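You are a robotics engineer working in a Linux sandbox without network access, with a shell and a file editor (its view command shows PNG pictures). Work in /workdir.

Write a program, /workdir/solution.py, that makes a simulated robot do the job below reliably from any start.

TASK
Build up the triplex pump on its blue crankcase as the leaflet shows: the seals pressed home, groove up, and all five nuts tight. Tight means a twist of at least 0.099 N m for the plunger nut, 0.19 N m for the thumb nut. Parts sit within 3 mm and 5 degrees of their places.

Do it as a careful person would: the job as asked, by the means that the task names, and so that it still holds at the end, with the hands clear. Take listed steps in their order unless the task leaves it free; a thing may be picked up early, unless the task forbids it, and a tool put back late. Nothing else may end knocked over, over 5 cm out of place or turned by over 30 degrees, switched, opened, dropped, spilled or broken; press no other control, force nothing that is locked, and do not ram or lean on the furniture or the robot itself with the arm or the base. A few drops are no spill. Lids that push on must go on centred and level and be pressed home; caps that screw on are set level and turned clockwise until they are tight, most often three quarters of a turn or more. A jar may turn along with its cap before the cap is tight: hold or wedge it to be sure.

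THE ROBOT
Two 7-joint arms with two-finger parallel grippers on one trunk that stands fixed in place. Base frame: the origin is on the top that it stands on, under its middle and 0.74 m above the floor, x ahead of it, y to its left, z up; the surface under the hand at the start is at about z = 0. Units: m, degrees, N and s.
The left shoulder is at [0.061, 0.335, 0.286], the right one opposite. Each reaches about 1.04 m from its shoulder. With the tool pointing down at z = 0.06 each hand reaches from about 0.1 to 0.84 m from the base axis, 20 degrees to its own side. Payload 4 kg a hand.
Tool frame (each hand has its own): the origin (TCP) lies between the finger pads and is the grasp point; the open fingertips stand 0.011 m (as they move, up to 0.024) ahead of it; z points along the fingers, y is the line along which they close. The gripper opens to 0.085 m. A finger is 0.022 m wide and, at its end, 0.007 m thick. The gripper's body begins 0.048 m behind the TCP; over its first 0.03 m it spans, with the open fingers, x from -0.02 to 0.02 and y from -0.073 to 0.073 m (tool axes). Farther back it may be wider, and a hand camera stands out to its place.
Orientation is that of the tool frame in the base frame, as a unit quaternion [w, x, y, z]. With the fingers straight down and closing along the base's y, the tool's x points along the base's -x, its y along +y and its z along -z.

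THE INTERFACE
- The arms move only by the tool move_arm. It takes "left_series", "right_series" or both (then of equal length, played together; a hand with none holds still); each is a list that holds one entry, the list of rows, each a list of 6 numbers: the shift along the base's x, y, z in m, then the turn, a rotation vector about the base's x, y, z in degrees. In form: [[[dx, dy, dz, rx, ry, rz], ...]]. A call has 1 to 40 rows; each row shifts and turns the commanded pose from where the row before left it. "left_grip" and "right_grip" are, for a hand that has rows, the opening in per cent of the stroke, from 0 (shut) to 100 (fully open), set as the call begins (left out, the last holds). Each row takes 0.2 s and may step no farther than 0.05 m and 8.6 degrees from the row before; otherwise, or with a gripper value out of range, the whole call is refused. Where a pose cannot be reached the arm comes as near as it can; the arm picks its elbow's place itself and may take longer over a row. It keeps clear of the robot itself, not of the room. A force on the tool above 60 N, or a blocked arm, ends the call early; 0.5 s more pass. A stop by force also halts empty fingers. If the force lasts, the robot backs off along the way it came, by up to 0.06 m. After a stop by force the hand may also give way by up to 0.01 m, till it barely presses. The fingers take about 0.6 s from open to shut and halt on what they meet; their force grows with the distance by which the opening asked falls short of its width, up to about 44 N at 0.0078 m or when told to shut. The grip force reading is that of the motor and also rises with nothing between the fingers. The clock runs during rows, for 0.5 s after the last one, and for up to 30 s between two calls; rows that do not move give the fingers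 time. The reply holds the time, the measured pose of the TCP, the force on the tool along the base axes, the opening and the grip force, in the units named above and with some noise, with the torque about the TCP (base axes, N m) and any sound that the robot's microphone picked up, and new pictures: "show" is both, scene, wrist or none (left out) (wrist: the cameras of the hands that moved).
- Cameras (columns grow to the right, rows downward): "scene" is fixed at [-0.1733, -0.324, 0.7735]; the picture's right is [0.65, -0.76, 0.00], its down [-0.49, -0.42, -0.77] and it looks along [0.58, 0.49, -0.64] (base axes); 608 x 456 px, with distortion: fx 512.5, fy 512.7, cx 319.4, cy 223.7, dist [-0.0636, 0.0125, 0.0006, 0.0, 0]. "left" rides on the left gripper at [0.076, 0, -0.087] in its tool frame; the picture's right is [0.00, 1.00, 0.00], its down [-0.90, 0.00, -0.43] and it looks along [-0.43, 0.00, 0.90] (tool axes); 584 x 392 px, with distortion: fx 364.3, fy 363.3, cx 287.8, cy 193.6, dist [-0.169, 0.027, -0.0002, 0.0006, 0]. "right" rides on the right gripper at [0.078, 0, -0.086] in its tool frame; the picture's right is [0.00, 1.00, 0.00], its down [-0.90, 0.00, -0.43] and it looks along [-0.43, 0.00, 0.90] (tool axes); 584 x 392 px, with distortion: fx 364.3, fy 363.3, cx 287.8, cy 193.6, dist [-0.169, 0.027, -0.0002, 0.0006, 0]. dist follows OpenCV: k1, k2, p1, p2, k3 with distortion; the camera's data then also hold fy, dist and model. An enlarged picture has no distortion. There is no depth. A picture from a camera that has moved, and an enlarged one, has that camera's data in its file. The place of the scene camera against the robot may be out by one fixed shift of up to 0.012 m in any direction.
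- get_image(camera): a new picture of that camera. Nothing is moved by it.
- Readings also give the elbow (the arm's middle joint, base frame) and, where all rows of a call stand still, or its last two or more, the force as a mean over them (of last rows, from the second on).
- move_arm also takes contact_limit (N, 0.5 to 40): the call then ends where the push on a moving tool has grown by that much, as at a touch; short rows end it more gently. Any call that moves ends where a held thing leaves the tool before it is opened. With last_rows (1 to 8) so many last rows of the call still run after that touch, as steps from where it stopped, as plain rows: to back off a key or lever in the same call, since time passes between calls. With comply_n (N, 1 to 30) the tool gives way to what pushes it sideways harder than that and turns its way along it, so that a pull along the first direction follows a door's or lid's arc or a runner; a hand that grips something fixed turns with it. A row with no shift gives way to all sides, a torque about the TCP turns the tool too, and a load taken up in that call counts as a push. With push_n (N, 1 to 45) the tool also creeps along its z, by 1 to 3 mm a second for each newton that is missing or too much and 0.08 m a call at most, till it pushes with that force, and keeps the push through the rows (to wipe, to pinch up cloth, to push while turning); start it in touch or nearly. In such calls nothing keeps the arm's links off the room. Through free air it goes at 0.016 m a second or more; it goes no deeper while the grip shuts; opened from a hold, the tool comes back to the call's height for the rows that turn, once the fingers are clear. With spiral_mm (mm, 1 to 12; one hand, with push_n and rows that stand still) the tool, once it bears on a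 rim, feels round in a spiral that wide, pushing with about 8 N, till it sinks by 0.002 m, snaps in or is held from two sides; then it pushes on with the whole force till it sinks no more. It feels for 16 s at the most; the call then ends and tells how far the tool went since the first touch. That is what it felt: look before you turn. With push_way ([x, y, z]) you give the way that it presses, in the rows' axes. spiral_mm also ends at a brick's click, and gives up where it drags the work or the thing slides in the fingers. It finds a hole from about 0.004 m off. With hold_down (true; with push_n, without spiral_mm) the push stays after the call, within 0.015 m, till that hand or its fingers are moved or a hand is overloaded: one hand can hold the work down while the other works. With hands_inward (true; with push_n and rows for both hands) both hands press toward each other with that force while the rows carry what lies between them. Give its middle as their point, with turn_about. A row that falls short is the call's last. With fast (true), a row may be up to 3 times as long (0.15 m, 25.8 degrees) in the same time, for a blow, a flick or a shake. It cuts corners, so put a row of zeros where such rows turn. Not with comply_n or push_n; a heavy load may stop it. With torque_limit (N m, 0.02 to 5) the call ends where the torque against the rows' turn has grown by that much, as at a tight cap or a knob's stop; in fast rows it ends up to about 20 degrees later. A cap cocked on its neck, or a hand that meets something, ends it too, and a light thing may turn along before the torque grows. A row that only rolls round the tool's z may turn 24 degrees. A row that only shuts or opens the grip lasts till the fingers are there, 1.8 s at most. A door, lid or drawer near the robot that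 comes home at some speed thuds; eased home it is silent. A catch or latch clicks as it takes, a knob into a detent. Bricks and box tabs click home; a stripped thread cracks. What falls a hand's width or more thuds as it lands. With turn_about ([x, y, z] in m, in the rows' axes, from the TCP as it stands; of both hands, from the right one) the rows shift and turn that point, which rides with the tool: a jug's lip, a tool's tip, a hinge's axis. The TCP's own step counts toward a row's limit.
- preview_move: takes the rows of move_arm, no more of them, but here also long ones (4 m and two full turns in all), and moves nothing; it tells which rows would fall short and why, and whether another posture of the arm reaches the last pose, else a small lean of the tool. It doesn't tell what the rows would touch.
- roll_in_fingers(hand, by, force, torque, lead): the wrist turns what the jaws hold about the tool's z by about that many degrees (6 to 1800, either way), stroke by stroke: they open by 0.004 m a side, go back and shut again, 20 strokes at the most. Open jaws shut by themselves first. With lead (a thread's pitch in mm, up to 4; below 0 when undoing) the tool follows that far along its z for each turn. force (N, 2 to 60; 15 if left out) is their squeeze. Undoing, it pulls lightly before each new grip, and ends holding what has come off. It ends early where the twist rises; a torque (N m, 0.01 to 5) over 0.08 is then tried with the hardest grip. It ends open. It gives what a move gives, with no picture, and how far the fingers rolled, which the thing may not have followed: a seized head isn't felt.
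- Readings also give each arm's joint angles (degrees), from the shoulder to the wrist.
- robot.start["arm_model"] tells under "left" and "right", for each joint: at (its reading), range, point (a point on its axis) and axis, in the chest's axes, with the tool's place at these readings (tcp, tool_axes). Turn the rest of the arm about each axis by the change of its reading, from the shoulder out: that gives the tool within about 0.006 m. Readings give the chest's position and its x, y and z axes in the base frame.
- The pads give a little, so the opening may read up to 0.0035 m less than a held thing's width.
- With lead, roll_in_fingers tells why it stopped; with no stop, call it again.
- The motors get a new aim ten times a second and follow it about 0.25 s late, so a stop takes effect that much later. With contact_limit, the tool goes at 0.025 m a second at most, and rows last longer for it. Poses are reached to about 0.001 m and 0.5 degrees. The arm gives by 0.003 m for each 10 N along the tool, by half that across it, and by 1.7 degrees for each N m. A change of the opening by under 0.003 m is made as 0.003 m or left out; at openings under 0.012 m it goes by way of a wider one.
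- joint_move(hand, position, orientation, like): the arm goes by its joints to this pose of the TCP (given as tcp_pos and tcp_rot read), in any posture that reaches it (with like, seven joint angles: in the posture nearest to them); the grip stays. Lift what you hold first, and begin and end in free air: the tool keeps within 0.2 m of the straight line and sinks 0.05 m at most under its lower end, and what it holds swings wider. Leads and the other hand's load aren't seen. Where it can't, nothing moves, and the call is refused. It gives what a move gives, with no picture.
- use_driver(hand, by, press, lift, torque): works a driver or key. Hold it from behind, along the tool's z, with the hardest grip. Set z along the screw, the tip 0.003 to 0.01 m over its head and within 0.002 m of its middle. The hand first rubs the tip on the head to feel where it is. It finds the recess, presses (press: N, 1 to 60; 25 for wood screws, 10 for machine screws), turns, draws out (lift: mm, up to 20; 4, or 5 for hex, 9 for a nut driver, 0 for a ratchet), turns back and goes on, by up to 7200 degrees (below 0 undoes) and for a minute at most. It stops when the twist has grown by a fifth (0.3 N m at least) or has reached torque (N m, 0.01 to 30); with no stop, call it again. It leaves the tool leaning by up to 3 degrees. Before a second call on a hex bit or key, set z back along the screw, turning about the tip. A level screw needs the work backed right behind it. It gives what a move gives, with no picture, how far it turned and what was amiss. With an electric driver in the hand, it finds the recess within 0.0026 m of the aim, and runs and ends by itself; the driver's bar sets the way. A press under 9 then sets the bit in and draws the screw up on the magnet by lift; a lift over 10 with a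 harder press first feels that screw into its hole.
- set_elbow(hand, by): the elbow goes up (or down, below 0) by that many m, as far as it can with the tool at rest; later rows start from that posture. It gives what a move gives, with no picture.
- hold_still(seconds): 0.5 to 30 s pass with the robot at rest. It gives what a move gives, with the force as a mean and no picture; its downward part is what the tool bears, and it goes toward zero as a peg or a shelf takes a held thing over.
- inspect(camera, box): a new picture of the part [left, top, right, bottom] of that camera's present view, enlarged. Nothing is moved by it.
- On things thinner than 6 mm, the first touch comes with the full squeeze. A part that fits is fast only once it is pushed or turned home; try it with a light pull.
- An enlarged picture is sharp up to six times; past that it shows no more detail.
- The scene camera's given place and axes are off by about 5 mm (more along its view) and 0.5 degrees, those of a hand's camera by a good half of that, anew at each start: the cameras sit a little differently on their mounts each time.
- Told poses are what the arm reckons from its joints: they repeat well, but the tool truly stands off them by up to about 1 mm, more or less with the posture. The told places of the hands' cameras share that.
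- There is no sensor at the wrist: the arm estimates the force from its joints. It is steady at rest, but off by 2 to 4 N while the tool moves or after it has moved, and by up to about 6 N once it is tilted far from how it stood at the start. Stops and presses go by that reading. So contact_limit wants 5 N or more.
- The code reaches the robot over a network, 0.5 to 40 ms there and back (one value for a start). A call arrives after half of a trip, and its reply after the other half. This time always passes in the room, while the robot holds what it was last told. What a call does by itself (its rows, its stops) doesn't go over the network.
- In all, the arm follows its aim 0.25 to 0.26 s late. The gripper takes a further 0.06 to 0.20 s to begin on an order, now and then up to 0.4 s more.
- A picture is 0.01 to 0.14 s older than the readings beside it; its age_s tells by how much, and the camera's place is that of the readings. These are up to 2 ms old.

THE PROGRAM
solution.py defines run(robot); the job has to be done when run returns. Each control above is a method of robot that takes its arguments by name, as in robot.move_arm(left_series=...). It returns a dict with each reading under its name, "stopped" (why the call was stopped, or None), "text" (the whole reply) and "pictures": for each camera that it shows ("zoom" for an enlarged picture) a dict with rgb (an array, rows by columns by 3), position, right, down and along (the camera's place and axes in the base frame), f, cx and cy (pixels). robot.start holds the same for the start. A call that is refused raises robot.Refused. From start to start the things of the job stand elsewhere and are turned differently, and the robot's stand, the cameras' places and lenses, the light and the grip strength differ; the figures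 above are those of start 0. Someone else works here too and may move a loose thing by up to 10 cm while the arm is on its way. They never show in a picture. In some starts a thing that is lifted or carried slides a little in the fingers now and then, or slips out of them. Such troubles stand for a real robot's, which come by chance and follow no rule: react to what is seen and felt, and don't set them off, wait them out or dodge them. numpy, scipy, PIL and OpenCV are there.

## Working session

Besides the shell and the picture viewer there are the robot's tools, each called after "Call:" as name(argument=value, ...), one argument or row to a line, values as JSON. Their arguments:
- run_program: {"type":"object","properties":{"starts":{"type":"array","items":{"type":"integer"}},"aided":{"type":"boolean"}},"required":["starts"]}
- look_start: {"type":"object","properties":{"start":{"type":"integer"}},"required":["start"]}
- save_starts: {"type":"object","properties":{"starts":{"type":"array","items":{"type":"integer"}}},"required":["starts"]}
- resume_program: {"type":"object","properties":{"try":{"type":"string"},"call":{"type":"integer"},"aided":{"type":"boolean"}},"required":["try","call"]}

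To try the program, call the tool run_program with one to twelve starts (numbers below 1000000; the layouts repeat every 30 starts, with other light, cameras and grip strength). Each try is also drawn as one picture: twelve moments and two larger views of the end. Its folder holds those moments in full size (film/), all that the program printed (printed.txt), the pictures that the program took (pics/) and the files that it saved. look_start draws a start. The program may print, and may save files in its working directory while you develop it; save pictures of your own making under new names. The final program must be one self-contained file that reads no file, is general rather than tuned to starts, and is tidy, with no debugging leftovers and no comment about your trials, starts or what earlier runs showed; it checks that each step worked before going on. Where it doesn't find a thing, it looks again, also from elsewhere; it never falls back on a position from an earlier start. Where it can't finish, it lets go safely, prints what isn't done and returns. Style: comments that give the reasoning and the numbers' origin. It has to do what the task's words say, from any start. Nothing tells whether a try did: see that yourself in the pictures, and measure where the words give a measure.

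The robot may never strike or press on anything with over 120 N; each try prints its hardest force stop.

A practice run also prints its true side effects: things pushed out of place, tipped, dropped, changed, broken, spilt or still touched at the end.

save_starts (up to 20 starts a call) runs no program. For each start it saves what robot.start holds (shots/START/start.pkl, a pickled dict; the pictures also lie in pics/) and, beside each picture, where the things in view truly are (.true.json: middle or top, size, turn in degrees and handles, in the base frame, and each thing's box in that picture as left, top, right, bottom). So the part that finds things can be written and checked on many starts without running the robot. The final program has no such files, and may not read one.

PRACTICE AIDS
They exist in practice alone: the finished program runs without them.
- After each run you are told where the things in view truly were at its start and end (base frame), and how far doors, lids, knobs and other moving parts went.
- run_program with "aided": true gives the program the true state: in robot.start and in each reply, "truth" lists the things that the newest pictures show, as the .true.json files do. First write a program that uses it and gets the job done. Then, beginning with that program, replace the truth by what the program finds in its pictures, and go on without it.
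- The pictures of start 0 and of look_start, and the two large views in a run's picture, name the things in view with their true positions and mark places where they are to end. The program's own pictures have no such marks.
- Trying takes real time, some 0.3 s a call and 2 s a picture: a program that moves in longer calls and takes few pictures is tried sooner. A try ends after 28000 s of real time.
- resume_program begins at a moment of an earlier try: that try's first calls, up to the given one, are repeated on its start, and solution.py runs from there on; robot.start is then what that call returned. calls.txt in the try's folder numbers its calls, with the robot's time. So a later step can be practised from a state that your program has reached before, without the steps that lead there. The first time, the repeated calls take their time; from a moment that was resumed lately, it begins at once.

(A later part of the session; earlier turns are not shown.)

Call:
run_program(
  starts=[129,130,131,133,134,135,136,138,139,141,142,143],
)

```text
start 129: the program ran to its end; ended at 2089 s after 403 calls; force stops 0; side effects: none; picture: runs/032_start129/film.png
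truly, at the start (base frame, m): ceramic plunger middle [0.287, 0.365, 0.02], turned -131.0 degrees; brass ring middle [0.256, 0.178, 0.005], turned 60.0 degrees; ceramic plunger middle [0.203, 0.064, 0.02], turned 114.0 degrees; brass ring middle [0.235, -0.093, 0.005], turned 24.0 degrees; ceramic plunger middle [0.234, 0.261, 0.02], turned 65.0 degrees; brass ring middle [0.134, 0.031, 0.005], turned -104.0 degrees; pump manifold middle [0.474, 0.0, 0.028], turned 86.0 degrees; plunger nut middle [0.202, 0.373, 0.007], turned 23.0 degrees; plunger seal middle [0.389, -0.027, 0.005], turned 120.0 degrees; plunger nut middle [0.217, 0.109, 0.007], turned 8.0 degrees; plunger seal middle [0.289, 0.005, 0.005], turned -127.0 degrees; plunger nut middle [0.419, 0.472, 0.007], turned -130.0 degrees; plunger seal middle [0.368, -0.083, 0.005], turned 85.0 degrees; thumb nut middle [0.175, 0.322, 0.007], turned 28.0 degrees; thumb nut middle [0.478, 0.236, 0.007], turned -166.0 degrees; leaflet middle [0.621, 0.156, 0.133], turned -90.0 degrees
truly, at the end (base frame, m): brass ring middle [0.36, 0.209, 0.053], turned 48.0 degrees; brass ring middle [0.36, 0.13, 0.053], turned 5.0 degrees; brass ring middle [0.36, 0.169, 0.053], turned 166.0 degrees; pump manifold middle [0.36, 0.17, 0.086], turned 90.0 degrees; thumb nut middle [0.36, 0.248, 0.116], turned -101.0 degrees; thumb nut middle [0.36, 0.092, 0.116], turned 123.0 degrees; leaflet middle [0.621, 0.156, 0.133], turned -90.0 degrees
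Setback: the part slipped from the fingers.
The pump is built.

start 130: the program ran to its end; ended at 2112 s after 420 calls; force stops 0; side effects: none; picture: runs/032_start130/film.png
truly, at the start (base frame, m): ceramic plunger middle [0.259, 0.234, 0.02], turned -33.0 degrees; brass ring middle [0.476, 0.094, 0.005], turned 57.0 degrees; ceramic plunger middle [0.425, 0.412, 0.02], turned -137.0 degrees; brass ring middle [0.267, 0.312, 0.005], turned 49.0 degrees; ceramic plunger middle [0.179, 0.217, 0.02], turned -121.0 degrees; brass ring middle [0.47, 0.152, 0.005], turned -36.0 degrees; pump manifold middle [0.482, -0.12, 0.028], turned -177.0 degrees; plunger nut middle [0.19, 0.365, 0.007], turned 52.0 degrees; plunger seal middle [0.347, 0.022, 0.005], turned -13.0 degrees; plunger nut middle [0.433, 0.488, 0.007], turned -26.0 degrees; plunger seal middle [0.398, 0.052, 0.005], turned -8.0 degrees; plunger nut middle [0.238, 0.379, 0.007], turned 3.0 degrees; plunger seal middle [0.24, 0.044, 0.005], turned 154.0 degrees; thumb nut middle [0.325, 0.448, 0.007], turned 93.0 degrees; thumb nut middle [0.283, 0.378, 0.007], turned 124.0 degrees; push pin middle [0.347, -0.185, 0.016], turned -90.0 degrees
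truly, at the end (base frame, m): brass ring middle [0.361, 0.22, 0.053], turned -71.0 degrees; brass ring middle [0.361, 0.259, 0.053], turned -60.0 degrees; brass ring middle [0.36, 0.179, 0.053], turned -97.0 degrees; pump manifold middle [0.36, 0.22, 0.086], turned 90.0 degrees; thumb nut middle [0.36, 0.142, 0.116], turned -35.0 degrees; thumb nut middle [0.36, 0.298, 0.116], turned -2.0 degrees; leaflet middle [0.629, 0.22, 0.133], turned -90.0 degrees
Setback: the part slipped from the fingers.
Setback: the part slipped from the fingers.
The pump is built.

start 131: the program ran to its end; ended at 2085 s after 415 calls; force stops 0; side effects: none; picture: runs/032_start131/film.png
truly, at the start (base frame, m): ceramic plunger middle [0.336, 0.353, 0.02], turned 112.0 degrees; ceramic plunger middle [0.472, 0.148, 0.02], turned 75.0 degrees; brass ring middle [0.254, 0.037, 0.005], turned -61.0 degrees; ceramic plunger middle [0.436, 0.237, 0.02], turned -67.0 degrees; brass ring middle [0.196, 0.046, 0.005], turned 120.0 degrees; pump manifold middle [0.442, -0.05, 0.028], turned 82.0 degrees; plunger nut middle [0.187, 0.495, 0.007], turned -92.0 degrees; plunger seal middle [0.469, 0.082, 0.005], turned 30.0 degrees; plunger nut middle [0.185, 0.441, 0.007], turned 169.0 degrees; plunger seal middle [0.243, 0.184, 0.005], turned 30.0 degrees; plunger nut middle [0.295, 0.447, 0.007], turned 133.0 degrees; plunger seal middle [0.331, -0.011, 0.005], turned -81.0 degrees; thumb nut middle [0.48, 0.224, 0.007], turned -101.0 degrees; thumb nut middle [0.171, 0.2, 0.007], turned -155.0 degrees; leaflet middle [0.621, 0.161, 0.133], turned -89.0 degrees; push pin middle [0.347, -0.235, 0.016], turned -90.0 degrees
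truly, at the end (base frame, m): brass ring middle [0.36, 0.13, 0.053], turned 96.0 degrees; brass ring middle [0.36, 0.21, 0.053], turned -140.0 degrees; brass ring middle [0.36, 0.17, 0.053], turned 72.0 degrees; pump manifold middle [0.36, 0.17, 0.086], turned 90.0 degrees; thumb nut middle [0.36, 0.092, 0.116], turned -168.0 degrees; thumb nut middle [0.36, 0.248, 0.116], turned 157.0 degrees; leaflet middle [0.621, 0.161, 0.133], turned -89.0 degrees
Setback: the fingers did not close on the seal.
The pump is built.

start 133: the program ran to its end; ended at 1690 s after 378 calls; force stops 0; side effects: none; picture: runs/032_start133/film.png
truly, at the start (base frame, m): ceramic plunger middle [0.307, 0.43, 0.02], turned -74.0 degrees; brass ring middle [0.415, -0.073, 0.005], turned 53.0 degrees; ceramic plunger middle [0.248, 0.513, 0.02], turned 127.0 degrees; brass ring middle [0.167, -0.037, 0.005], turned 33.0 degrees; ceramic plunger middle [0.169, 0.287, 0.02], turned -39.0 degrees; brass ring middle [0.463, 0.097, 0.005], turned -82.0 degrees; pump manifold middle [0.46, 0.273, 0.028], turned 102.0 degrees; plunger nut middle [0.207, 0.087, 0.007], turned 28.0 degrees; plunger seal middle [0.49, 0.025, 0.005], turned 101.0 degrees; plunger nut middle [0.217, 0.242, 0.007], turned 174.0 degrees; plunger seal middle [0.554, -0.081, 0.005], turned -56.0 degrees; plunger nut middle [0.412, 0.515, 0.007], turned 29.0 degrees; plunger seal middle [0.276, 0.19, 0.005], turned -11.0 degrees; thumb nut middle [0.478, 0.522, 0.007], turned 73.0 degrees; thumb nut middle [0.157, 0.408, 0.007], turned -125.0 degrees; leaflet middle [0.629, 0.22, 0.133], turned -90.0 degrees
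truly, at the end (base frame, m): brass ring middle [0.36, 0.259, 0.053], turned 13.0 degrees; brass ring middle [0.361, 0.219, 0.053], turned -7.0 degrees; brass ring middle [0.36, 0.179, 0.053], turned -141.0 degrees; pump manifold middle [0.36, 0.22, 0.086], turned 90.0 degrees; thumb nut middle [0.36, 0.142, 0.116], turned -60.0 degrees; thumb nut middle [0.36, 0.298, 0.116], turned 85.0 degrees; leaflet middle [0.629, 0.22, 0.133], turned -90.0 degrees
The pump is built.

start 134: the program ran to its end; ended at 1668 s after 384 calls; force stops 0; side effects: none; picture: runs/032_start134/film.png
truly, at the start (base frame, m): ceramic plunger middle [0.305, 0.341, 0.02], turned -82.0 degrees; brass ring middle [0.471, 0.101, 0.005], turned 129.0 degrees; ceramic plunger middle [0.487, 0.219, 0.02], turned -29.0 degrees; brass ring middle [0.279, -0.102, 0.005], turned -30.0 degrees; ceramic plunger middle [0.465, 0.151, 0.02], turned -110.0 degrees; brass ring middle [0.267, 0.018, 0.005], turned -15.0 degrees; pump manifold middle [0.462, -0.069, 0.028], turned -108.0 degrees; plunger nut middle [0.436, 0.374, 0.007], turned -71.0 degrees; plunger seal middle [0.36, -0.165, 0.005], turned 116.0 degrees; plunger nut middle [0.15, 0.156, 0.007], turned 102.0 degrees; plunger seal middle [0.148, 0.019, 0.005], turned 171.0 degrees; plunger nut middle [0.285, 0.235, 0.007], turned -139.0 degrees; plunger seal middle [0.36, -0.062, 0.005], turned 134.0 degrees; thumb nut middle [0.264, 0.364, 0.007], turned -3.0 degrees; thumb nut middle [0.255, 0.281, 0.007], turned -163.0 degrees; leaflet middle [0.63, 0.206, 0.133], turned -91.0 degrees
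truly, at the end (base frame, m): brass ring middle [0.36, 0.129, 0.053], turned 75.0 degrees; brass ring middle [0.361, 0.17, 0.053], turned -60.0 degrees; brass ring middle [0.361, 0.209, 0.053], turned -5.0 degrees; pump manifold middle [0.36, 0.17, 0.086], turned -90.0 degrees; thumb nut middle [0.36, 0.092, 0.116], turned -135.0 degrees; thumb nut middle [0.36, 0.248, 0.116], turned 80.0 degrees; leaflet middle [0.63, 0.206, 0.133], turned -91.0 degrees
The pump is built.

start 135: the program ran to its end; ended at 1679 s after 381 calls; force stops 0; side effects: none; picture: runs/032_start135/film.png
truly, at the start (base frame, m): ceramic plunger middle [0.244, 0.22, 0.02], turned 32.0 degrees; brass ring middle [0.486, 0.24, 0.005], turned -57.0 degrees; ceramic plunger middle [0.203, 0.474, 0.02], turned -44.0 degrees; brass ring middle [0.199, 0.121, 0.005], turned -177.0 degrees; ceramic plunger middle [0.167, 0.342, 0.02], turned 33.0 degrees; brass ring middle [0.249, -0.121, 0.005], turned 150.0 degrees; pump manifold middle [0.459, -0.055, 0.028], turned 107.0 degrees; plunger seal middle [0.476, 0.125, 0.005], turned -38.0 degrees; plunger nut middle [0.386, 0.353, 0.007], turned 28.0 degrees; plunger seal middle [0.296, 0.013, 0.005], turned 51.0 degrees; plunger nut middle [0.286, 0.355, 0.007], turned 161.0 degrees; plunger seal middle [0.326, -0.077, 0.005], turned 115.0 degrees; thumb nut middle [0.502, 0.072, 0.007], turned 15.0 degrees; thumb nut middle [0.399, 0.398, 0.007], turned -153.0 degrees; push pin middle [0.347, -0.235, 0.016], turned -90.0 degrees; leaflet middle [0.629, 0.17, 0.133], turned -90.0 degrees
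truly, at the end (base frame, m): brass ring middle [0.361, 0.169, 0.053], turned -106.0 degrees; brass ring middle [0.36, 0.209, 0.053], turned 153.0 degrees; brass ring middle [0.361, 0.129, 0.053], turned 132.0 degrees; pump manifold middle [0.36, 0.17, 0.086], turned 90.0 degrees; thumb nut middle [0.36, 0.248, 0.116], turned -76.0 degrees; thumb nut middle [0.36, 0.092, 0.116], turned 86.0 degrees; leaflet middle [0.629, 0.17, 0.133], turned -90.0 degrees
Setback: the fingers did not close on the thumb nut.
The pump is built.

start 136: the program ran to its end; ended at 2067 s after 447 calls; force stops 0; side effects: none; picture: runs/032_start136/film.png
truly, at the start (base frame, m): ceramic plunger middle [-0.004, -0.182, 0.02], turned -106.0 degrees; brass ring middle [0.279, -0.415, 0.005], turned -140.0 degrees; ceramic plunger middle [0.024, -0.115, 0.02], turned 176.0 degrees; brass ring middle [0.244, -0.23, 0.005], turned -40.0 degrees; ceramic plunger middle [0.43, -0.102, 0.02], turned -86.0 degrees; brass ring middle [0.551, -0.42, 0.005], turned -139.0 degrees; pump manifold middle [0.709, -0.266, 0.028], turned -115.0 degrees; plunger seal middle [0.488, -0.305, 0.005], turned 167.0 degrees; plunger nut middle [0.323, -0.389, 0.007], turned 127.0 degrees; plunger seal middle [0.496, -0.183, 0.005], turned -108.0 degrees; plunger nut middle [0.364, -0.063, 0.007], turned -150.0 degrees; plunger seal middle [0.413, -0.588, 0.005], turned 140.0 degrees; thumb nut middle [0.165, -0.11, 0.007], turned 19.0 degrees; thumb nut middle [0.151, -0.219, 0.007], turned -37.0 degrees; leaflet middle [0.552, -0.025, 0.133], turned -45.0 degrees; safety catch middle [0.594, -0.535, 0.01], turned -45.0 degrees
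truly, at the end (base frame, m): brass ring middle [0.346, -0.191, 0.053], turned -166.0 degrees; ceramic plunger middle [0.318, -0.163, 0.068], turned 69.0 degrees; brass ring middle [0.319, -0.163, 0.053], turned -165.0 degrees; ceramic plunger middle [0.375, -0.219, 0.068], turned -134.0 degrees; brass ring middle [0.376, -0.219, 0.053], turned -174.0 degrees; pump manifold middle [0.347, -0.19, 0.086], turned -45.0 degrees; plunger seal middle [0.375, -0.219, 0.062], turned 120.0 degrees; thumb nut middle [0.402, -0.246, 0.116], turned -113.0 degrees; thumb nut middle [0.291, -0.136, 0.116], turned -170.0 degrees; leaflet middle [0.552, -0.025, 0.133], turned -45.0 degrees
Setback: the fingers did not close on the thumb nut.
The pump is built.

start 138: the program ran to its end; ended at 1944 s after 435 calls; force stops 0; side effects: none; picture: runs/032_start138/film.png
truly, at the start (base frame, m): ceramic plunger middle [0.23, 0.238, 0.02], turned -147.0 degrees; brass ring middle [0.022, 0.086, 0.005], turned 87.0 degrees; ceramic plunger middle [0.442, 0.106, 0.02], turned 22.0 degrees; brass ring middle [0.415, 0.27, 0.005], turned -165.0 degrees; ceramic plunger middle [0.179, 0.225, 0.02], turned 144.0 degrees; brass ring middle [0.125, -0.015, 0.005], turned 117.0 degrees; pump manifold middle [0.291, 0.031, 0.028], turned -161.0 degrees; plunger nut middle [0.219, 0.149, 0.007], turned 50.0 degrees; plunger seal middle [0.305, 0.396, 0.005], turned 38.0 degrees; plunger nut middle [0.175, 0.395, 0.007], turned 124.0 degrees; plunger seal middle [0.104, 0.223, 0.005], turned 178.0 degrees; plunger nut middle [0.252, 0.404, 0.007], turned -65.0 degrees; plunger seal middle [0.494, -0.029, 0.005], turned -57.0 degrees; thumb nut middle [0.367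, 0.393, 0.007], turned -38.0 degrees; thumb nut middle [0.392, 0.197, 0.007], turned 78.0 degrees; leaflet middle [0.579, 0.22, 0.133], turned -90.0 degrees
truly, at the end (base frame, m): brass ring middle [0.311, 0.26, 0.053], turned -93.0 degrees; brass ring middle [0.31, 0.18, 0.053], turned 84.0 degrees; brass ring middle [0.311, 0.219, 0.053], turned 27.0 degrees; pump manifold middle [0.31, 0.22, 0.086], turned 90.0 degrees; thumb nut middle [0.31, 0.142, 0.116], turned 162.0 degrees; thumb nut middle [0.31, 0.298, 0.116], turned -32.0 degrees; leaflet middle [0.579, 0.22, 0.133], turned -90.0 degrees
The pump is built.

start 139: the program ran to its end; ended at 1628 s after 351 calls; force stops 0; side effects: none; picture: runs/032_start139/film.png
truly, at the start (base frame, m): ceramic plunger middle [0.234, 0.543, 0.02], turned 127.0 degrees; ceramic plunger middle [0.462, 0.187, 0.02], turned -130.0 degrees; brass ring middle [0.236, 0.096, 0.005], turned 127.0 degrees; ceramic plunger middle [0.381, 0.501, 0.02], turned -178.0 degrees; brass ring middle [0.41, 0.035, 0.005], turned -7.0 degrees; pump manifold middle [0.232, 0.256, 0.028], turned -69.0 degrees; plunger nut middle [0.374, 0.536, 0.007], turned -71.0 degrees; plunger seal middle [0.483, 0.342, 0.005], turned -133.0 degrees; plunger nut middle [0.299, 0.474, 0.007], turned 28.0 degrees; plunger nut middle [0.384, 0.381, 0.007], turned 117.0 degrees; plunger seal middle [0.457, -0.076, 0.005], turned -64.0 degrees; thumb nut middle [0.236, 0.422, 0.007], turned 153.0 degrees; thumb nut middle [0.38, 0.606, 0.007], turned -171.0 degrees; leaflet middle [0.619, 0.239, 0.133], turned -90.0 degrees; push pin middle [0.347, -0.185, 0.016], turned -90.0 degrees; trigger spring middle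 [0.387, -0.225, 0.025], turned -90.0 degrees
truly, at the end (base frame, m): brass ring middle [0.36, 0.26, 0.053], turned 76.0 degrees; brass ring middle [0.36, 0.22, 0.053], turned 97.0 degrees; brass ring middle [0.361, 0.18, 0.053], turned -57.0 degrees; pump manifold middle [0.36, 0.22, 0.086], turned -90.0 degrees; thumb nut middle [0.36, 0.298, 0.116], turned 12.0 degrees; thumb nut middle [0.36, 0.142, 0.116], turned 37.0 degrees; leaflet middle [0.619, 0.239, 0.133], turned -90.0 degrees
The pump is built.

start 141: the program ran to its end; ended at 1642 s after 357 calls; force stops 0; side effects: none; picture: runs/032_start141/film.png
truly, at the start (base frame, m): ceramic plunger middle [0.481, 0.149, 0.02], turned 19.0 degrees; brass ring middle [0.203, -0.092, 0.005], turned -72.0 degrees; ceramic plunger middle [0.192, 0.264, 0.02], turned -55.0 degrees; brass ring middle [0.377, -0.01, 0.005], turned -57.0 degrees; ceramic plunger middle [0.329, 0.3, 0.02], turned 66.0 degrees; brass ring middle [0.192, 0.108, 0.005], turned -76.0 degrees; pump manifold middle [0.529, -0.11, 0.028], turned 164.0 degrees; plunger nut middle [0.267, 0.109, 0.007], turned 26.0 degrees; plunger seal middle [0.477, 0.041, 0.005], turned 105.0 degrees; plunger nut middle [0.381, 0.348, 0.007], turned 174.0 degrees; plunger seal middle [0.33, -0.1, 0.005], turned -21.0 degrees; plunger nut middle [0.392, 0.398, 0.007], turned -103.0 degrees; plunger seal middle [0.273, -0.033, 0.005], turned 114.0 degrees; thumb nut middle [0.466, 0.395, 0.007], turned 122.0 degrees; thumb nut middle [0.268, 0.532, 0.007], turned 132.0 degrees; push pin middle [0.347, -0.235, 0.016], turned -90.0 degrees
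truly, at the end (base frame, m): brass ring middle [0.36, 0.169, 0.053], turned -106.0 degrees; brass ring middle [0.36, 0.129, 0.053], turned -97.0 degrees; brass ring middle [0.36, 0.209, 0.053], turned -104.0 degrees; pump manifold middle [0.36, 0.17, 0.086], turned 90.0 degrees; thumb nut middle [0.36, 0.248, 0.116], turned 23.0 degrees; thumb nut middle [0.36, 0.092, 0.116], turned -20.0 degrees; leaflet middle [0.629, 0.17, 0.133], turned -90.0 degrees
Setback: the part slipped from the fingers.
Setback: the part slipped from the fingers.
Setback: the part slipped from the fingers.
The pump is built.

start 142: the program ran to its end; ended at 2208 s after 408 calls; force stops 0; side effects: none; picture: runs/032_start142/film.png
truly, at the start (base frame, m): ceramic plunger middle [0.228, 0.01, 0.02], turned 35.0 degrees; brass ring middle [0.319, -0.253, 0.005], turned 91.0 degrees; ceramic plunger middle [0.43, -0.046, 0.02], turned -119.0 degrees; brass ring middle [0.454, -0.443, 0.005], turned -158.0 degrees; ceramic plunger middle [0.108, -0.217, 0.02], turned 2.0 degrees; brass ring middle [0.617, -0.216, 0.005], turned -167.0 degrees; pump manifold middle [0.593, -0.407, 0.028], turned 119.0 degrees; plunger nut middle [0.35, -0.296, 0.007], turned 105.0 degrees; plunger seal middle [0.242, -0.267, 0.005], turned -107.0 degrees; plunger nut middle [0.436, -0.104, 0.007], turned 139.0 degrees; plunger seal middle [0.321, -0.37, 0.005], turned 145.0 degrees; plunger nut middle [0.264, -0.21, 0.007], turned -10.0 degrees; plunger seal middle [0.435, -0.358, 0.005], turned 32.0 degrees; thumb nut middle [0.207, -0.165, 0.007], turned 99.0 degrees; thumb nut middle [0.504, -0.13, 0.007], turned -160.0 degrees; leaflet middle [0.607, -0.001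, 0.133], turned -45.0 degrees
truly, at the end (base frame, m): brass ring middle [0.389, -0.163, 0.053], turned 27.0 degrees; ceramic plunger middle [0.417, -0.191, 0.068], turned 144.0 degrees; brass ring middle [0.446, -0.219, 0.053], turned 178.0 degrees; brass ring middle [0.418, -0.191, 0.053], turned 149.0 degrees; pump manifold middle [0.417, -0.191, 0.086], turned 135.0 degrees; plunger nut middle [0.446, -0.219, 0.094], turned 81.0 degrees; plunger nut middle [0.389, -0.163, 0.094], turned 23.0 degrees; plunger seal middle [0.417, -0.191, 0.062], turned 114.0 degrees; plunger seal middle [0.446, -0.219, 0.062], turned -54.0 degrees; thumb nut middle [0.362, -0.136, 0.116], turned -24.0 degrees; thumb nut middle [0.472, -0.246, 0.116], turned 107.0 degrees; leaflet middle [0.607, -0.001, 0.133], turned -45.0 degrees
The pump is built.

start 143: the program ran to its end; ended at 2165 s after 423 calls; force stops 0; side effects: none; picture: runs/032_start143/film.png
truly, at the start (base frame, m): ceramic plunger middle [0.472, 0.234, 0.02], turned -31.0 degrees; brass ring middle [0.206, 0.343, 0.005], turned -112.0 degrees; ceramic plunger middle [0.244, 0.24, 0.02], turned -161.0 degrees; brass ring middle [0.24, -0.077, 0.005], turned -78.0 degrees; ceramic plunger middle [0.256, 0.308, 0.02], turned 54.0 degrees; brass ring middle [0.469, 0.17, 0.005], turned -74.0 degrees; pump manifold middle [0.423, -0.06, 0.028], turned -99.0 degrees; plunger nut middle [0.347, 0.451, 0.007], turned -15.0 degrees; plunger seal middle [0.546, -0.076, 0.005], turned -135.0 degrees; plunger nut middle [0.321, 0.394, 0.007], turned -69.0 degrees; plunger seal middle [0.166, 0.183, 0.005], turned -161.0 degrees; plunger nut middle [0.496, 0.489, 0.007], turned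 -76.0 degrees; plunger seal middle [0.261, 0.083, 0.005], turned 83.0 degrees; thumb nut middle [0.35, 0.335, 0.007], turned 107.0 degrees; thumb nut middle [0.449, 0.372, 0.007], turned 4.0 degrees; leaflet middle [0.62, 0.202, 0.133], turned -93.0 degrees
truly, at the end (base frame, m): brass ring middle [0.36, 0.209, 0.053], turned 137.0 degrees; brass ring middle [0.36, 0.129, 0.053], turned -99.0 degrees; brass ring middle [0.36, 0.17, 0.053], turned -134.0 degrees; pump manifold middle [0.36, 0.17, 0.086], turned -90.0 degrees; thumb nut middle [0.36, 0.248, 0.116], turned -92.0 degrees; thumb nut middle [0.36, 0.092, 0.116], turned -115.0 degrees; leaflet middle [0.62, 0.202, 0.133], turned -93.0 degrees
Setback: the plunger does not go down onto its seat.
The pump is built.
```

```bash
cd /workdir && cmp solution.py keep/final2.py && echo same && wc -l solution.py && ls runs | tail -20 && cat runs/032_start143/printed.txt
```

```text
same
1718 solution.py
025_start137
025_start140
026_start126
027_start126
028_start126
029_start126
030_start126
031_start126
032_start129
032_start130
032_start131
032_start133
032_start134
032_start135
032_start136
032_start138
032_start139
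032_start141
032_start142
032_start143
Setback: the plunger does not go down onto its seat.
The pump is built.
```

```bash
cd /workdir && ls runs/032_start143 runs/032_start143/film | head -40; ls runs/032_start143/pics | wc -l
```

```text
runs/032_start143:
calls.txt
film
film.png
pics
printed.txt
solution.py

runs/032_start143/film:
00_0s.png
01_50s.png
02_95s.png
03_126s.png
04_177s.png
05_257s.png
06_543s.png
07_888s.png
08_1295s.png
09_1518s.png
10_1841s.png
11_2165s.png
248
```

View /workdir/runs/032_start143/film.png

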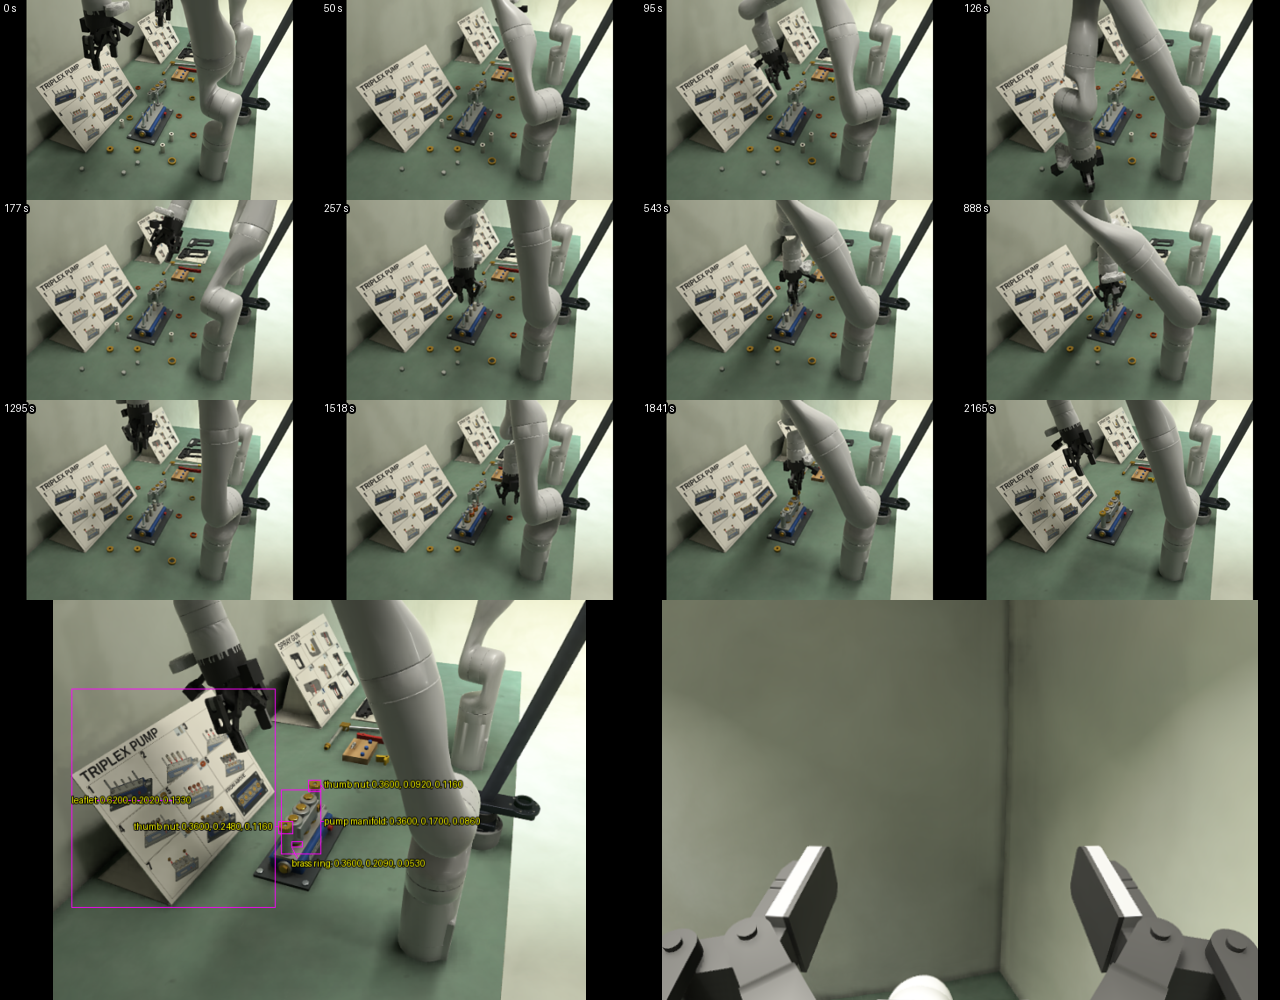

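```bash
cd /workdir && sed -n 1,400p solution.py
```

```text
"""Builds up the triplex pump in the leaflet's order: plungers, plunger nuts, brass rings,
seals, manifold, thumb nuts.

Everything is found with the hand cameras. They are first calibrated on the bolted-down
crankcase; each part is then located just before it is gripped, measured again in the fingers,
led home by touch, and checked on its seat. Lengths are in metres, angles in degrees.
"""
import re
from collections import namedtuple
from contextlib import suppress
from functools import lru_cache
from itertools import islice

import cv2
import numpy as np
from scipy.spatial import cKDTree
from scipy.spatial.transform import Rotation

# ---------------------------------------------------------------------------------------------
# The pump. Sizes were measured on the parts with calibrated pictures and by touch.
# Crankcase frame: origin on the bench under the middle rod, x along the row of rods, z up.

DECK_Z = 0.048                    # the grey deck that plungers and rings stand on
DECK_HALF = (0.0895, 0.0256)
PLATE_Z = 0.006                   # the dark plate that is bolted to the bench
PLATE_HALF = (0.121, 0.0627)
ROD_XS, ROD_TOP = (-0.04, 0.0, 0.04), 0.098
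STUD_XS, STUD_TOP = (-0.078, 0.078), 0.1225
ROD_RADIUS = 0.0039               # rods and studs are both M8
ROD_END_RADIUS = 0.0029           # the flat inside the chamfer of their ends
BOSS_RADIUS, BOSS_Z = 0.010, 0.058
PITCH = 0.00125

# ---------------------------------------------------------------------------------------------
# The robot. Link lengths are those of its arm model.

UPPER_ARM, FOREARM, WRIST_TO_TCP = 0.4208, 0.3143, 0.3095
SHOULDERS = {"left": np.array([0.06, 0.33, 0.2858]), "right": np.array([0.06, -0.33, 0.2858])}
STROKE = 0.085
CAMERA_IN_TOOL = np.array([0.077, 0.0, -0.0865])
CAMERA_SLANT = 25.7               # between the camera's axis and the tool's z


class Trouble(Exception):
    """A step did not work out; the message says which and how."""


# ---------------------------------------------------------------------------------------------
# Geometry

def about(axis, degrees):
    """Matrix of a turn about the x, y or z axis."""
    c, s = np.cos(np.radians(degrees)), np.sin(np.radians(degrees))
    i, j = {"x": (1, 2), "y": (2, 0), "z": (0, 1)}[axis]
    matrix = np.eye(3)
    matrix[i, i], matrix[i, j], matrix[j, i], matrix[j, j] = c, -s, s, c
    return matrix


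def wrap(degrees, period=360.0):
    return (degrees + period / 2) % period - period / 2


def bearing(vector):
    return float(np.degrees(np.arctan2(vector[1], vector[0])))


def unit(vectors):
    return vectors / np.maximum(np.linalg.norm(vectors, axis=-1, keepdims=True), 1e-12)


def up(height):
    return np.array([0.0, 0.0, height])


def turn_between(start, end):
    """Rotation vector (degrees, base axes) that leads from one orientation to another."""
    return Rotation.from_matrix(end @ start.T).as_rotvec(degrees=True)


class Pose:
    """A pose of the tool. With no lean it points straight down and its camera looks toward
    `yaw`; a positive lean swings the fingertips that way, about the line the jaws close along."""

    def __init__(self, position, yaw, lean=0.0):
        self.p, self.yaw, self.lean = np.array(position, float), float(yaw), float(lean)
        self.R = about("z", yaw) @ about("y", -lean) @ np.diag([-1.0, 1.0, -1.0])

    def moved(self, shift):
        return Pose(self.p + shift, self.yaw, self.lean)

    def at_height(self, z):
        return self.moved(up(z - self.p[2]))

    @staticmethod
    def nearest_to(position, axes):
        """The pose that leaves out the little sideways tilt which measured axes have."""
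        yaw = bearing(axes[:, 1]) - 90
        ahead = axes[:, 2] @ about("z", yaw)
        return Pose(position, yaw, bearing([-ahead[2], ahead[0]]))

    @staticmethod
    def viewing(point, yaw, lean, distance):
        """The pose whose camera has `point` in the middle of its picture."""
        pose = Pose(point, yaw, lean)
        sight = about("y", -CAMERA_SLANT)[:, 2]
        return pose.moved(-pose.R @ (CAMERA_IN_TOOL + distance * sight))


class Frame:
    """Where an upright thing stands: the middle of its foot, and its turn."""

    def __init__(self, position, yaw=0.0):
        self.p, self.yaw = np.array(position, float), float(yaw)
        self.R = about("z", yaw)

    def to_base(self, points):
        return np.asarray(points, float) @ self.R.T + self.p

    def from_base(self, points):
        return (np.asarray(points, float) - self.p) @ self.R


def posture(side, pose):
    """Joint angles for a pose with the elbow straight up, or None if the arm is too short."""
    wrist = pose.p - WRIST_TO_TCP * pose.R[:, 2] - SHOULDERS[side]
    cosine = (wrist @ wrist - UPPER_ARM ** 2 - FOREARM ** 2) / (2 * UPPER_ARM * FOREARM)
    if abs(cosine) > 1:
        return None
    elbow = np.arccos(cosine)
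    shoulder = (np.arctan2(np.hypot(wrist[0], wrist[1]), wrist[2])
                - np.arctan2(FOREARM * np.sin(elbow), UPPER_ARM + FOREARM * cosine))
    forearm = about("z", bearing(wrist)) @ about("y", np.degrees(shoulder + elbow))
    rest = forearm.T @ pose.R @ np.diag([-1.0, -1.0, 1.0])
    mirror = 1 if side == "left" else -1
    return np.array([-mirror * bearing(wrist), np.degrees(shoulder), 0.0, np.degrees(elbow),
                     mirror * bearing(rest[:, 2]), np.degrees(np.arccos(np.clip(rest[2, 2], -1, 1))),
                     mirror * bearing([-rest[2, 0], rest[2, 1]])])


def in_reach(side, pose, slack=0.0):
    """Whether all joints keep a margin to their ends. The margins are widest where the arm
    would be near stretched, lean over backward, swing its elbow to spare the trunk or the wrist,
    or have the wrist so straight that it flips; poses that are only passed through may use up
    `slack` times a part of them."""
    q = posture(side, pose)
    if q is None:
        return False
    straightest = 10 + 20 * abs(np.sin(np.radians(q[4])))
    low = np.array([-160, -12, 0, 22, -110, straightest, -155]) - slack * np.array([5, 15, 0, 6, 30, 6, 12])
    high = np.array([97, 110, 0, 142.5, 110, 110, 155]) + slack * np.array([5, 0, 0, 1, 30, 4, 12])
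    return bool(np.all((low <= q) & (q <= high)))

# ---------------------------------------------------------------------------------------------
# Pictures

FAINTEST_EDGE = 3.0               # contrast per pixel; the cameras' grain stays below it


class View:
    """A picture and its camera. `mount` corrects the camera's told place: a shift and a small
    rotation vector (radians), both in the camera's own axes."""

    def __init__(self, picture, mount=np.zeros(6)):
        self.rgb = picture["rgb"]
        self.size = np.array(self.rgb.shape[1::-1])
        self.focal = np.array([picture["f"], picture.get("fy", picture["f"])])
        self.centre = np.array([picture["cx"], picture["cy"]])
        self.dist = np.array(picture.get("dist", np.zeros(5)), float)
        self.told_eye = np.array(picture["position"], float)
        self.told_axes = np.column_stack([picture["right"], picture["down"], picture["along"]])
        self.set_mount(mount)
        self.hidden = np.zeros(self.rgb.shape[:2], bool)
        # The square root evens out edge contrast between shadow and highlight.
        self.soft = cv2.GaussianBlur(np.sqrt(self.rgb.astype(np.float32) * 255), (0, 0), 0.8)

    def set_mount(self, mount):
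        self.eye = self.told_eye + self.told_axes @ mount[:3]
        self.axes = self.told_axes @ Rotation.from_rotvec(mount[3:]).as_matrix()

    def project(self, points):
        local = (np.asarray(points, float) - self.eye) @ self.axes
        depth = np.maximum(local[..., 2], 1e-4)
        x, y = local[..., 0] / depth, local[..., 1] / depth
        k1, k2, p1, p2, _ = self.dist
        r2 = np.minimum(x * x + y * y, 2.0)       # the lens model folds back far outside the picture
        gain = 1 + k1 * r2 + k2 * r2 * r2
        bent = np.stack([x * gain + 2 * p1 * x * y + p2 * (r2 + 2 * x * x),
                         y * gain + p1 * (r2 + 2 * y * y) + 2 * p2 * x * y], axis=-1)
        return bent * self.focal + self.centre

    def on_plane(self, pixels, z):
        """The points at height z that these pixels look at."""
        flat = (np.asarray(pixels, float).reshape(-1, 1, 2) - self.centre) / self.focal
        flat = cv2.undistortPoints(flat, np.eye(3), self.dist).reshape(-1, 2)
        rays = np.column_stack([flat, np.ones(len(flat))]) @ self.axes.T
        return self.eye + rays * ((z - self.eye[2]) / np.minimum(rays[:, 2:], -1e-3))

    def hide(self, points):
        """Marks the convex body with these corners as being in the way."""
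        hull = cv2.convexHull(np.clip(self.project(points), -4000, 4000).astype(np.int32))
        self.hidden |= cv2.fillConvexPoly(np.zeros(self.hidden.shape, np.uint8), hull, 1) > 0

    def inside(self, pixels, margin=0):
        return np.all((pixels >= margin) & (pixels <= self.size - 1 - margin), axis=-1)

    def scale(self, point):
        """Pixels per metre at a point."""
        return self.focal[0] / max((np.asarray(point) - self.eye) @ self.axes[:, 2], 1e-3)

    def box_around(self, point, radius):
        """The picture-shaped box that holds a ball; it is enlarged six times at most."""
        half = np.clip(radius * self.scale(point) / self.size[1], 1 / 12, 0.5) * self.size
        middle = np.clip(self.project(point), half, self.size - half)
        return [int(round(v)) for v in (*(middle - half), *(middle + half))]


def sample(image, pixels):
    """Values of an image at pixels (any shape by 2); 0 outside."""
    flat = np.asarray(pixels, np.float32).reshape(-1, 2)
    padded = np.pad(flat, ((0, -len(flat) % 1024), (0, 0))).reshape(-1, 1024, 2)
    if not len(flat):
        return np.zeros(pixels.shape[:-1] + image.shape[2:])
    values = cv2.remap(image, padded[..., 0], padded[..., 1], cv2.INTER_LINEAR)
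    return values.reshape(-1, *image.shape[2:])[:len(flat)].reshape(pixels.shape[:-1] + image.shape[2:])


# An outline is an array (n, 2, 3): points on a thing's edges, each with a second point a hair
# further along the same edge, so that moving and projecting it also gives the edge's direction.

def segment(start, end, count):
    start, end = np.array(start, float), np.array(end, float)
    points = start + ((np.arange(count) + 0.5) / count)[:, None] * (end - start)
    return np.stack([points, points + 1e-4 * unit(end - start)], axis=1)


def circle(x, z, radius, count, middle=0.0, span=360.0):
    """A level circle about (x, 0, z), or the arc of it that is centred on the bearing `middle`."""
    angles = np.radians(middle + span * ((np.arange(count) + 0.5) / count - 0.5))[:, None] + [0, 0.01]
    return np.stack([x + radius * np.cos(angles), radius * np.sin(angles), z + 0 * angles], axis=-1)


def rectangle(half, z, count):
    corners = [(half[0] * i, half[1] * j, z) for i, j in ((1, 1), (-1, 1), (-1, -1), (1, -1))]
    return np.vstack([segment(corners[k - 1], corners[k], count if k % 2 else count // 2) for k in range(4)])


def flanks(eye, x, radius, low, high, count):
    """The two lines along which an upright cylinder at (x, 0) is seen to end."""
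    toward = eye[:2] - [x, 0]
    spread = np.degrees(np.arccos(min(1.0, radius / np.linalg.norm(toward))))
    feet = circle(x, 0, radius, 2, bearing(toward), 4 * spread)[:, 0]
    return np.vstack([segment(foot + up(low), foot + up(high), count) for foot in feet])


def edge_profiles(view, outline, reach):
    """Pixels of an outline, their normals, and the contrast at each half pixel along those."""
    ends = view.project(outline)
    pixels, along = ends[:, 0], unit(ends[:, 1] - ends[:, 0])
    normals = along[:, ::-1] * [-1, 1]
    steps = np.arange(-reach - 1, reach + 1.01, 0.5)
    lines = pixels[:, None] + steps[:, None] * normals[:, None]
    colours = np.mean([sample(view.soft, lines + k * along[:, None]) for k in (-1.5, 0, 1.5)], axis=0)
    contrast = np.linalg.norm(colours[:, 2:] - colours[:, :-2], axis=-1)
    return pixels, normals, steps[1:-1], contrast * view.inside(pixels, reach + 3)[:, None]


def nearest_edges(view, outline, reach):
    """For each point of an outline: the edge that best combines strength with nearness, its
    normal, and whether it stands out of the grain."""
    pixels, normals, steps, contrast = edge_profiles(view, outline, reach)
    inner = contrast[:, 1:-1]
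    peaks = inner * (inner >= contrast[:, :-2]) * (inner > contrast[:, 2:])
    best = (peaks * np.exp(-(steps[1:-1] / reach) ** 2)).argmax(axis=1)
    rows = np.arange(len(best))
    before, at, after = (contrast[rows, best + k] for k in range(3))
    offsets = steps[best + 1] + 0.25 * (before - after) / np.minimum(before - 2 * at + after, -1e-6)
    found = peaks[rows, best] > FAINTEST_EDGE
    return pixels + (offsets * found)[:, None] * normals, normals, found


def best_shift(view, outline, shifts, cap=3 * FAINTEST_EDGE, reach=1.0):
    """The one of many shifts that lays an outline within `reach` pixels of the most edges.
    Contrast counts only up to a cap, so that many faint edges outweigh a few glaring ones."""
    ends = view.project(outline)
    normals = reach * unit(ends[:, 1] - ends[:, 0])[:, ::-1] * [-1, 1]
    pixels = view.project(outline[:, 0] + shifts[:, None])
    contrast = np.linalg.norm(sample(view.soft, pixels + normals) - sample(view.soft, pixels - normals), axis=-1)
    scores = np.mean(np.tanh(contrast / (cap * reach)) * view.inside(pixels, 2), axis=1)
    return shifts[scores.argmax()], float(scores.max())


def grid(step, *reaches):
    """All shifts of up to so much along x, y and, if it is given, z."""
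    ticks = [np.arange(-round(reach / step), round(reach / step) + 1) * step for reach in (*reaches, 0)[:3]]
    return np.stack(np.meshgrid(*ticks), axis=-1).reshape(-1, 3)


def fit_edges(model, start, spread, reaches, expected=None):
    """Adjusts the unknowns x until the outlines lie on the pictures' edges. `model(x)` lists
    pairs of view and outline; `spread` is how far each unknown may be from `expected`; edges are
    sought within each of `reaches` (pixels) in turn. Returns x and the share of points that fit."""
    x, spread = np.array(start, float), np.array(spread, float)
    expected = x.copy() if expected is None else expected

    def pixels(values):
        return np.vstack([view.project(outline[:, 0]) for view, outline in model(values)])

    for reach in reaches:
        edges, normals, found = map(np.concatenate, zip(*(nearest_edges(*pair, reach) for pair in model(x))))
        now = pixels(x)
        misses = np.sum((now - edges) * normals, axis=1)
        slopes = np.column_stack([np.sum((pixels(x + nudge) - now) * normals, axis=1) / 0.01
                                  for nudge in np.diag(0.01 * spread)])
        tolerance, step = max(0.3, reach / 4), np.zeros(len(x))
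        for _ in range(8):                        # Cauchy weights let stray edges go
            weights = found / (9 * (tolerance ** 2 + (misses + slopes @ step) ** 2))
            step = -np.linalg.solve(slopes.T @ (slopes * weights[:, None]) + np.eye(len(x)),
                                    slopes.T @ (weights * misses) + (x - expected) / spread)
        x = x + step * spread
    return x, float(np.mean(found & (np.abs(misses + slopes @ step) < max(0.7, reach / 2))))


# ---------------------------------------------------------------------------------------------
# Finding the crankcase

LIKELY_CASE = 0.25                # in full view it scores 0.4 to 0.8, the leaflet's drawings about 0.1


def blueness(rgb):
    r, g, b = cv2.GaussianBlur(rgb.astype(np.float32), (0, 0), 0.8).transpose(2, 0, 1) + 4
    return np.clip(((b - np.maximum(r, g)) / b - 0.15) / 0.15, 0, 1)


def rough_crankcase(views):
    """Best guess at the crankcase, and its score from 0 to 1. From above it shows two blue bands
    0.17 m long beside the deck; those in the leaflet's drawings are half as long. A slanting
    view shows one band only, which puts the guess off by up to 0.04 m."""
    step, best = 0.003, (None, -np.inf)
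    xs, ys = np.arange(0.0, 0.9, step), np.arange(-0.8, 0.8, step)
    level = np.stack(np.broadcast_arrays(xs[:, None], ys[None, :], 0.04), axis=-1)
    offsets = np.stack(np.meshgrid(*[np.arange(-45, 46) * step] * 2, indexing="ij"), axis=-1)
    for view in views:
        blue = sample(blueness(view.rgb), view.project(level))
        for yaw in range(0, 180, 3):
            along, across = np.abs(offsets @ about("z", yaw)[:2, :2]).transpose(2, 0, 1)
            bands = (along < 0.088) & (across > 0.027) & (across < 0.041)
            bare = (along < 0.115) & (across < 0.07) & ((along > 0.092) | (across < 0.024))
            score = cv2.filter2D(blue, -1, ((bands - 0.7 * bare) / bands.sum()).astype(np.float32))
            i, j = np.unravel_index(score.argmax(), score.shape)
            if score[i, j] > best[1]:
                best = Frame([xs[i], ys[j], 0.0], yaw), float(score[i, j])
    return best


def crankcase_outline(view, case):
    eye = case.from_base(view.eye)
    edges = [rectangle(DECK_HALF, DECK_Z, 40), rectangle(PLATE_HALF, PLATE_Z, 30)]
    posts = [(x, DECK_Z, ROD_TOP) for x in ROD_XS] + [(x, BOSS_Z, STUD_TOP) for x in STUD_XS]
    for x, low, high in posts:                    # the flanks end under the thread
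        edges += [flanks(eye, x, ROD_RADIUS, low + 0.002, high - 0.012, 10), circle(x, high, ROD_END_RADIUS, 12)]
    edges += [circle(x, BOSS_Z, BOSS_RADIUS, 20) for x in STUD_XS]
    return case.to_base(np.vstack(edges))


def calibrate(views, rough, doubt):
    """Finds the crankcase and the camera's mount together, from views taken all round it: a
    wrong mount would make it seem to circle as the hand turns. `doubt` is how far off the rough
    place may be. Returns both, and the share of the outline that fits."""
    def lay(view, yaw):
        outline = crankcase_outline(view, Frame(rough.p, yaw))
        return best_shift(view, outline, grid(0.0015, 0.021, 0.021), 8 * FAINTEST_EDGE)

    def model(x):
        for view, shift in zip(views, x[10:].reshape(-1, 3)):
            view.set_mount(x[4:10])
            yield view, crankcase_outline(view, Frame(x[:3] + shift, x[3]))

    yaw = max(rough.yaw + np.arange(-4, 5), key=lambda turn: lay(views[0], turn)[1])
    expected = np.r_[rough.p, yaw, np.zeros(6 + 3 * len(views))]
    start = np.r_[expected[:10], np.ravel([lay(view, yaw)[0] for view in views])]
    # The bench is at z = 0, the mount is off by some 3 mm and 0.3 degrees, and each view has an
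    # error of its own since the arm's true place differs from the told one with its posture.
    spread = np.r_[doubt, doubt, 0.0003, 3.0, [0.004] * 3, [0.005] * 3, [0.0003] * (3 * len(views))]
    x, share = fit_edges(model, start, spread, (7, 6, 5, 4, 3, 2, 1.5), expected)
    return Frame(x[:3], x[3]), x[4:10], share


def refit_crankcase(view, case):
    """The crankcase as one close view shows it. The arm's error changes with its posture, so a
    part is best put on, and later checked, against the crankcase as seen from that very pose."""
    def model(x):
        yield view, crankcase_outline(view, Frame(case.p + x[:3], case.yaw + x[3]))

    x, _ = fit_edges(model, np.zeros(4), [0.001, 0.001, 0.0002, 0.3], (4, 3, 2, 1.5))
    return Frame(case.p + x[:3], case.yaw + x[3])


# ---------------------------------------------------------------------------------------------
# Finding the parts
```

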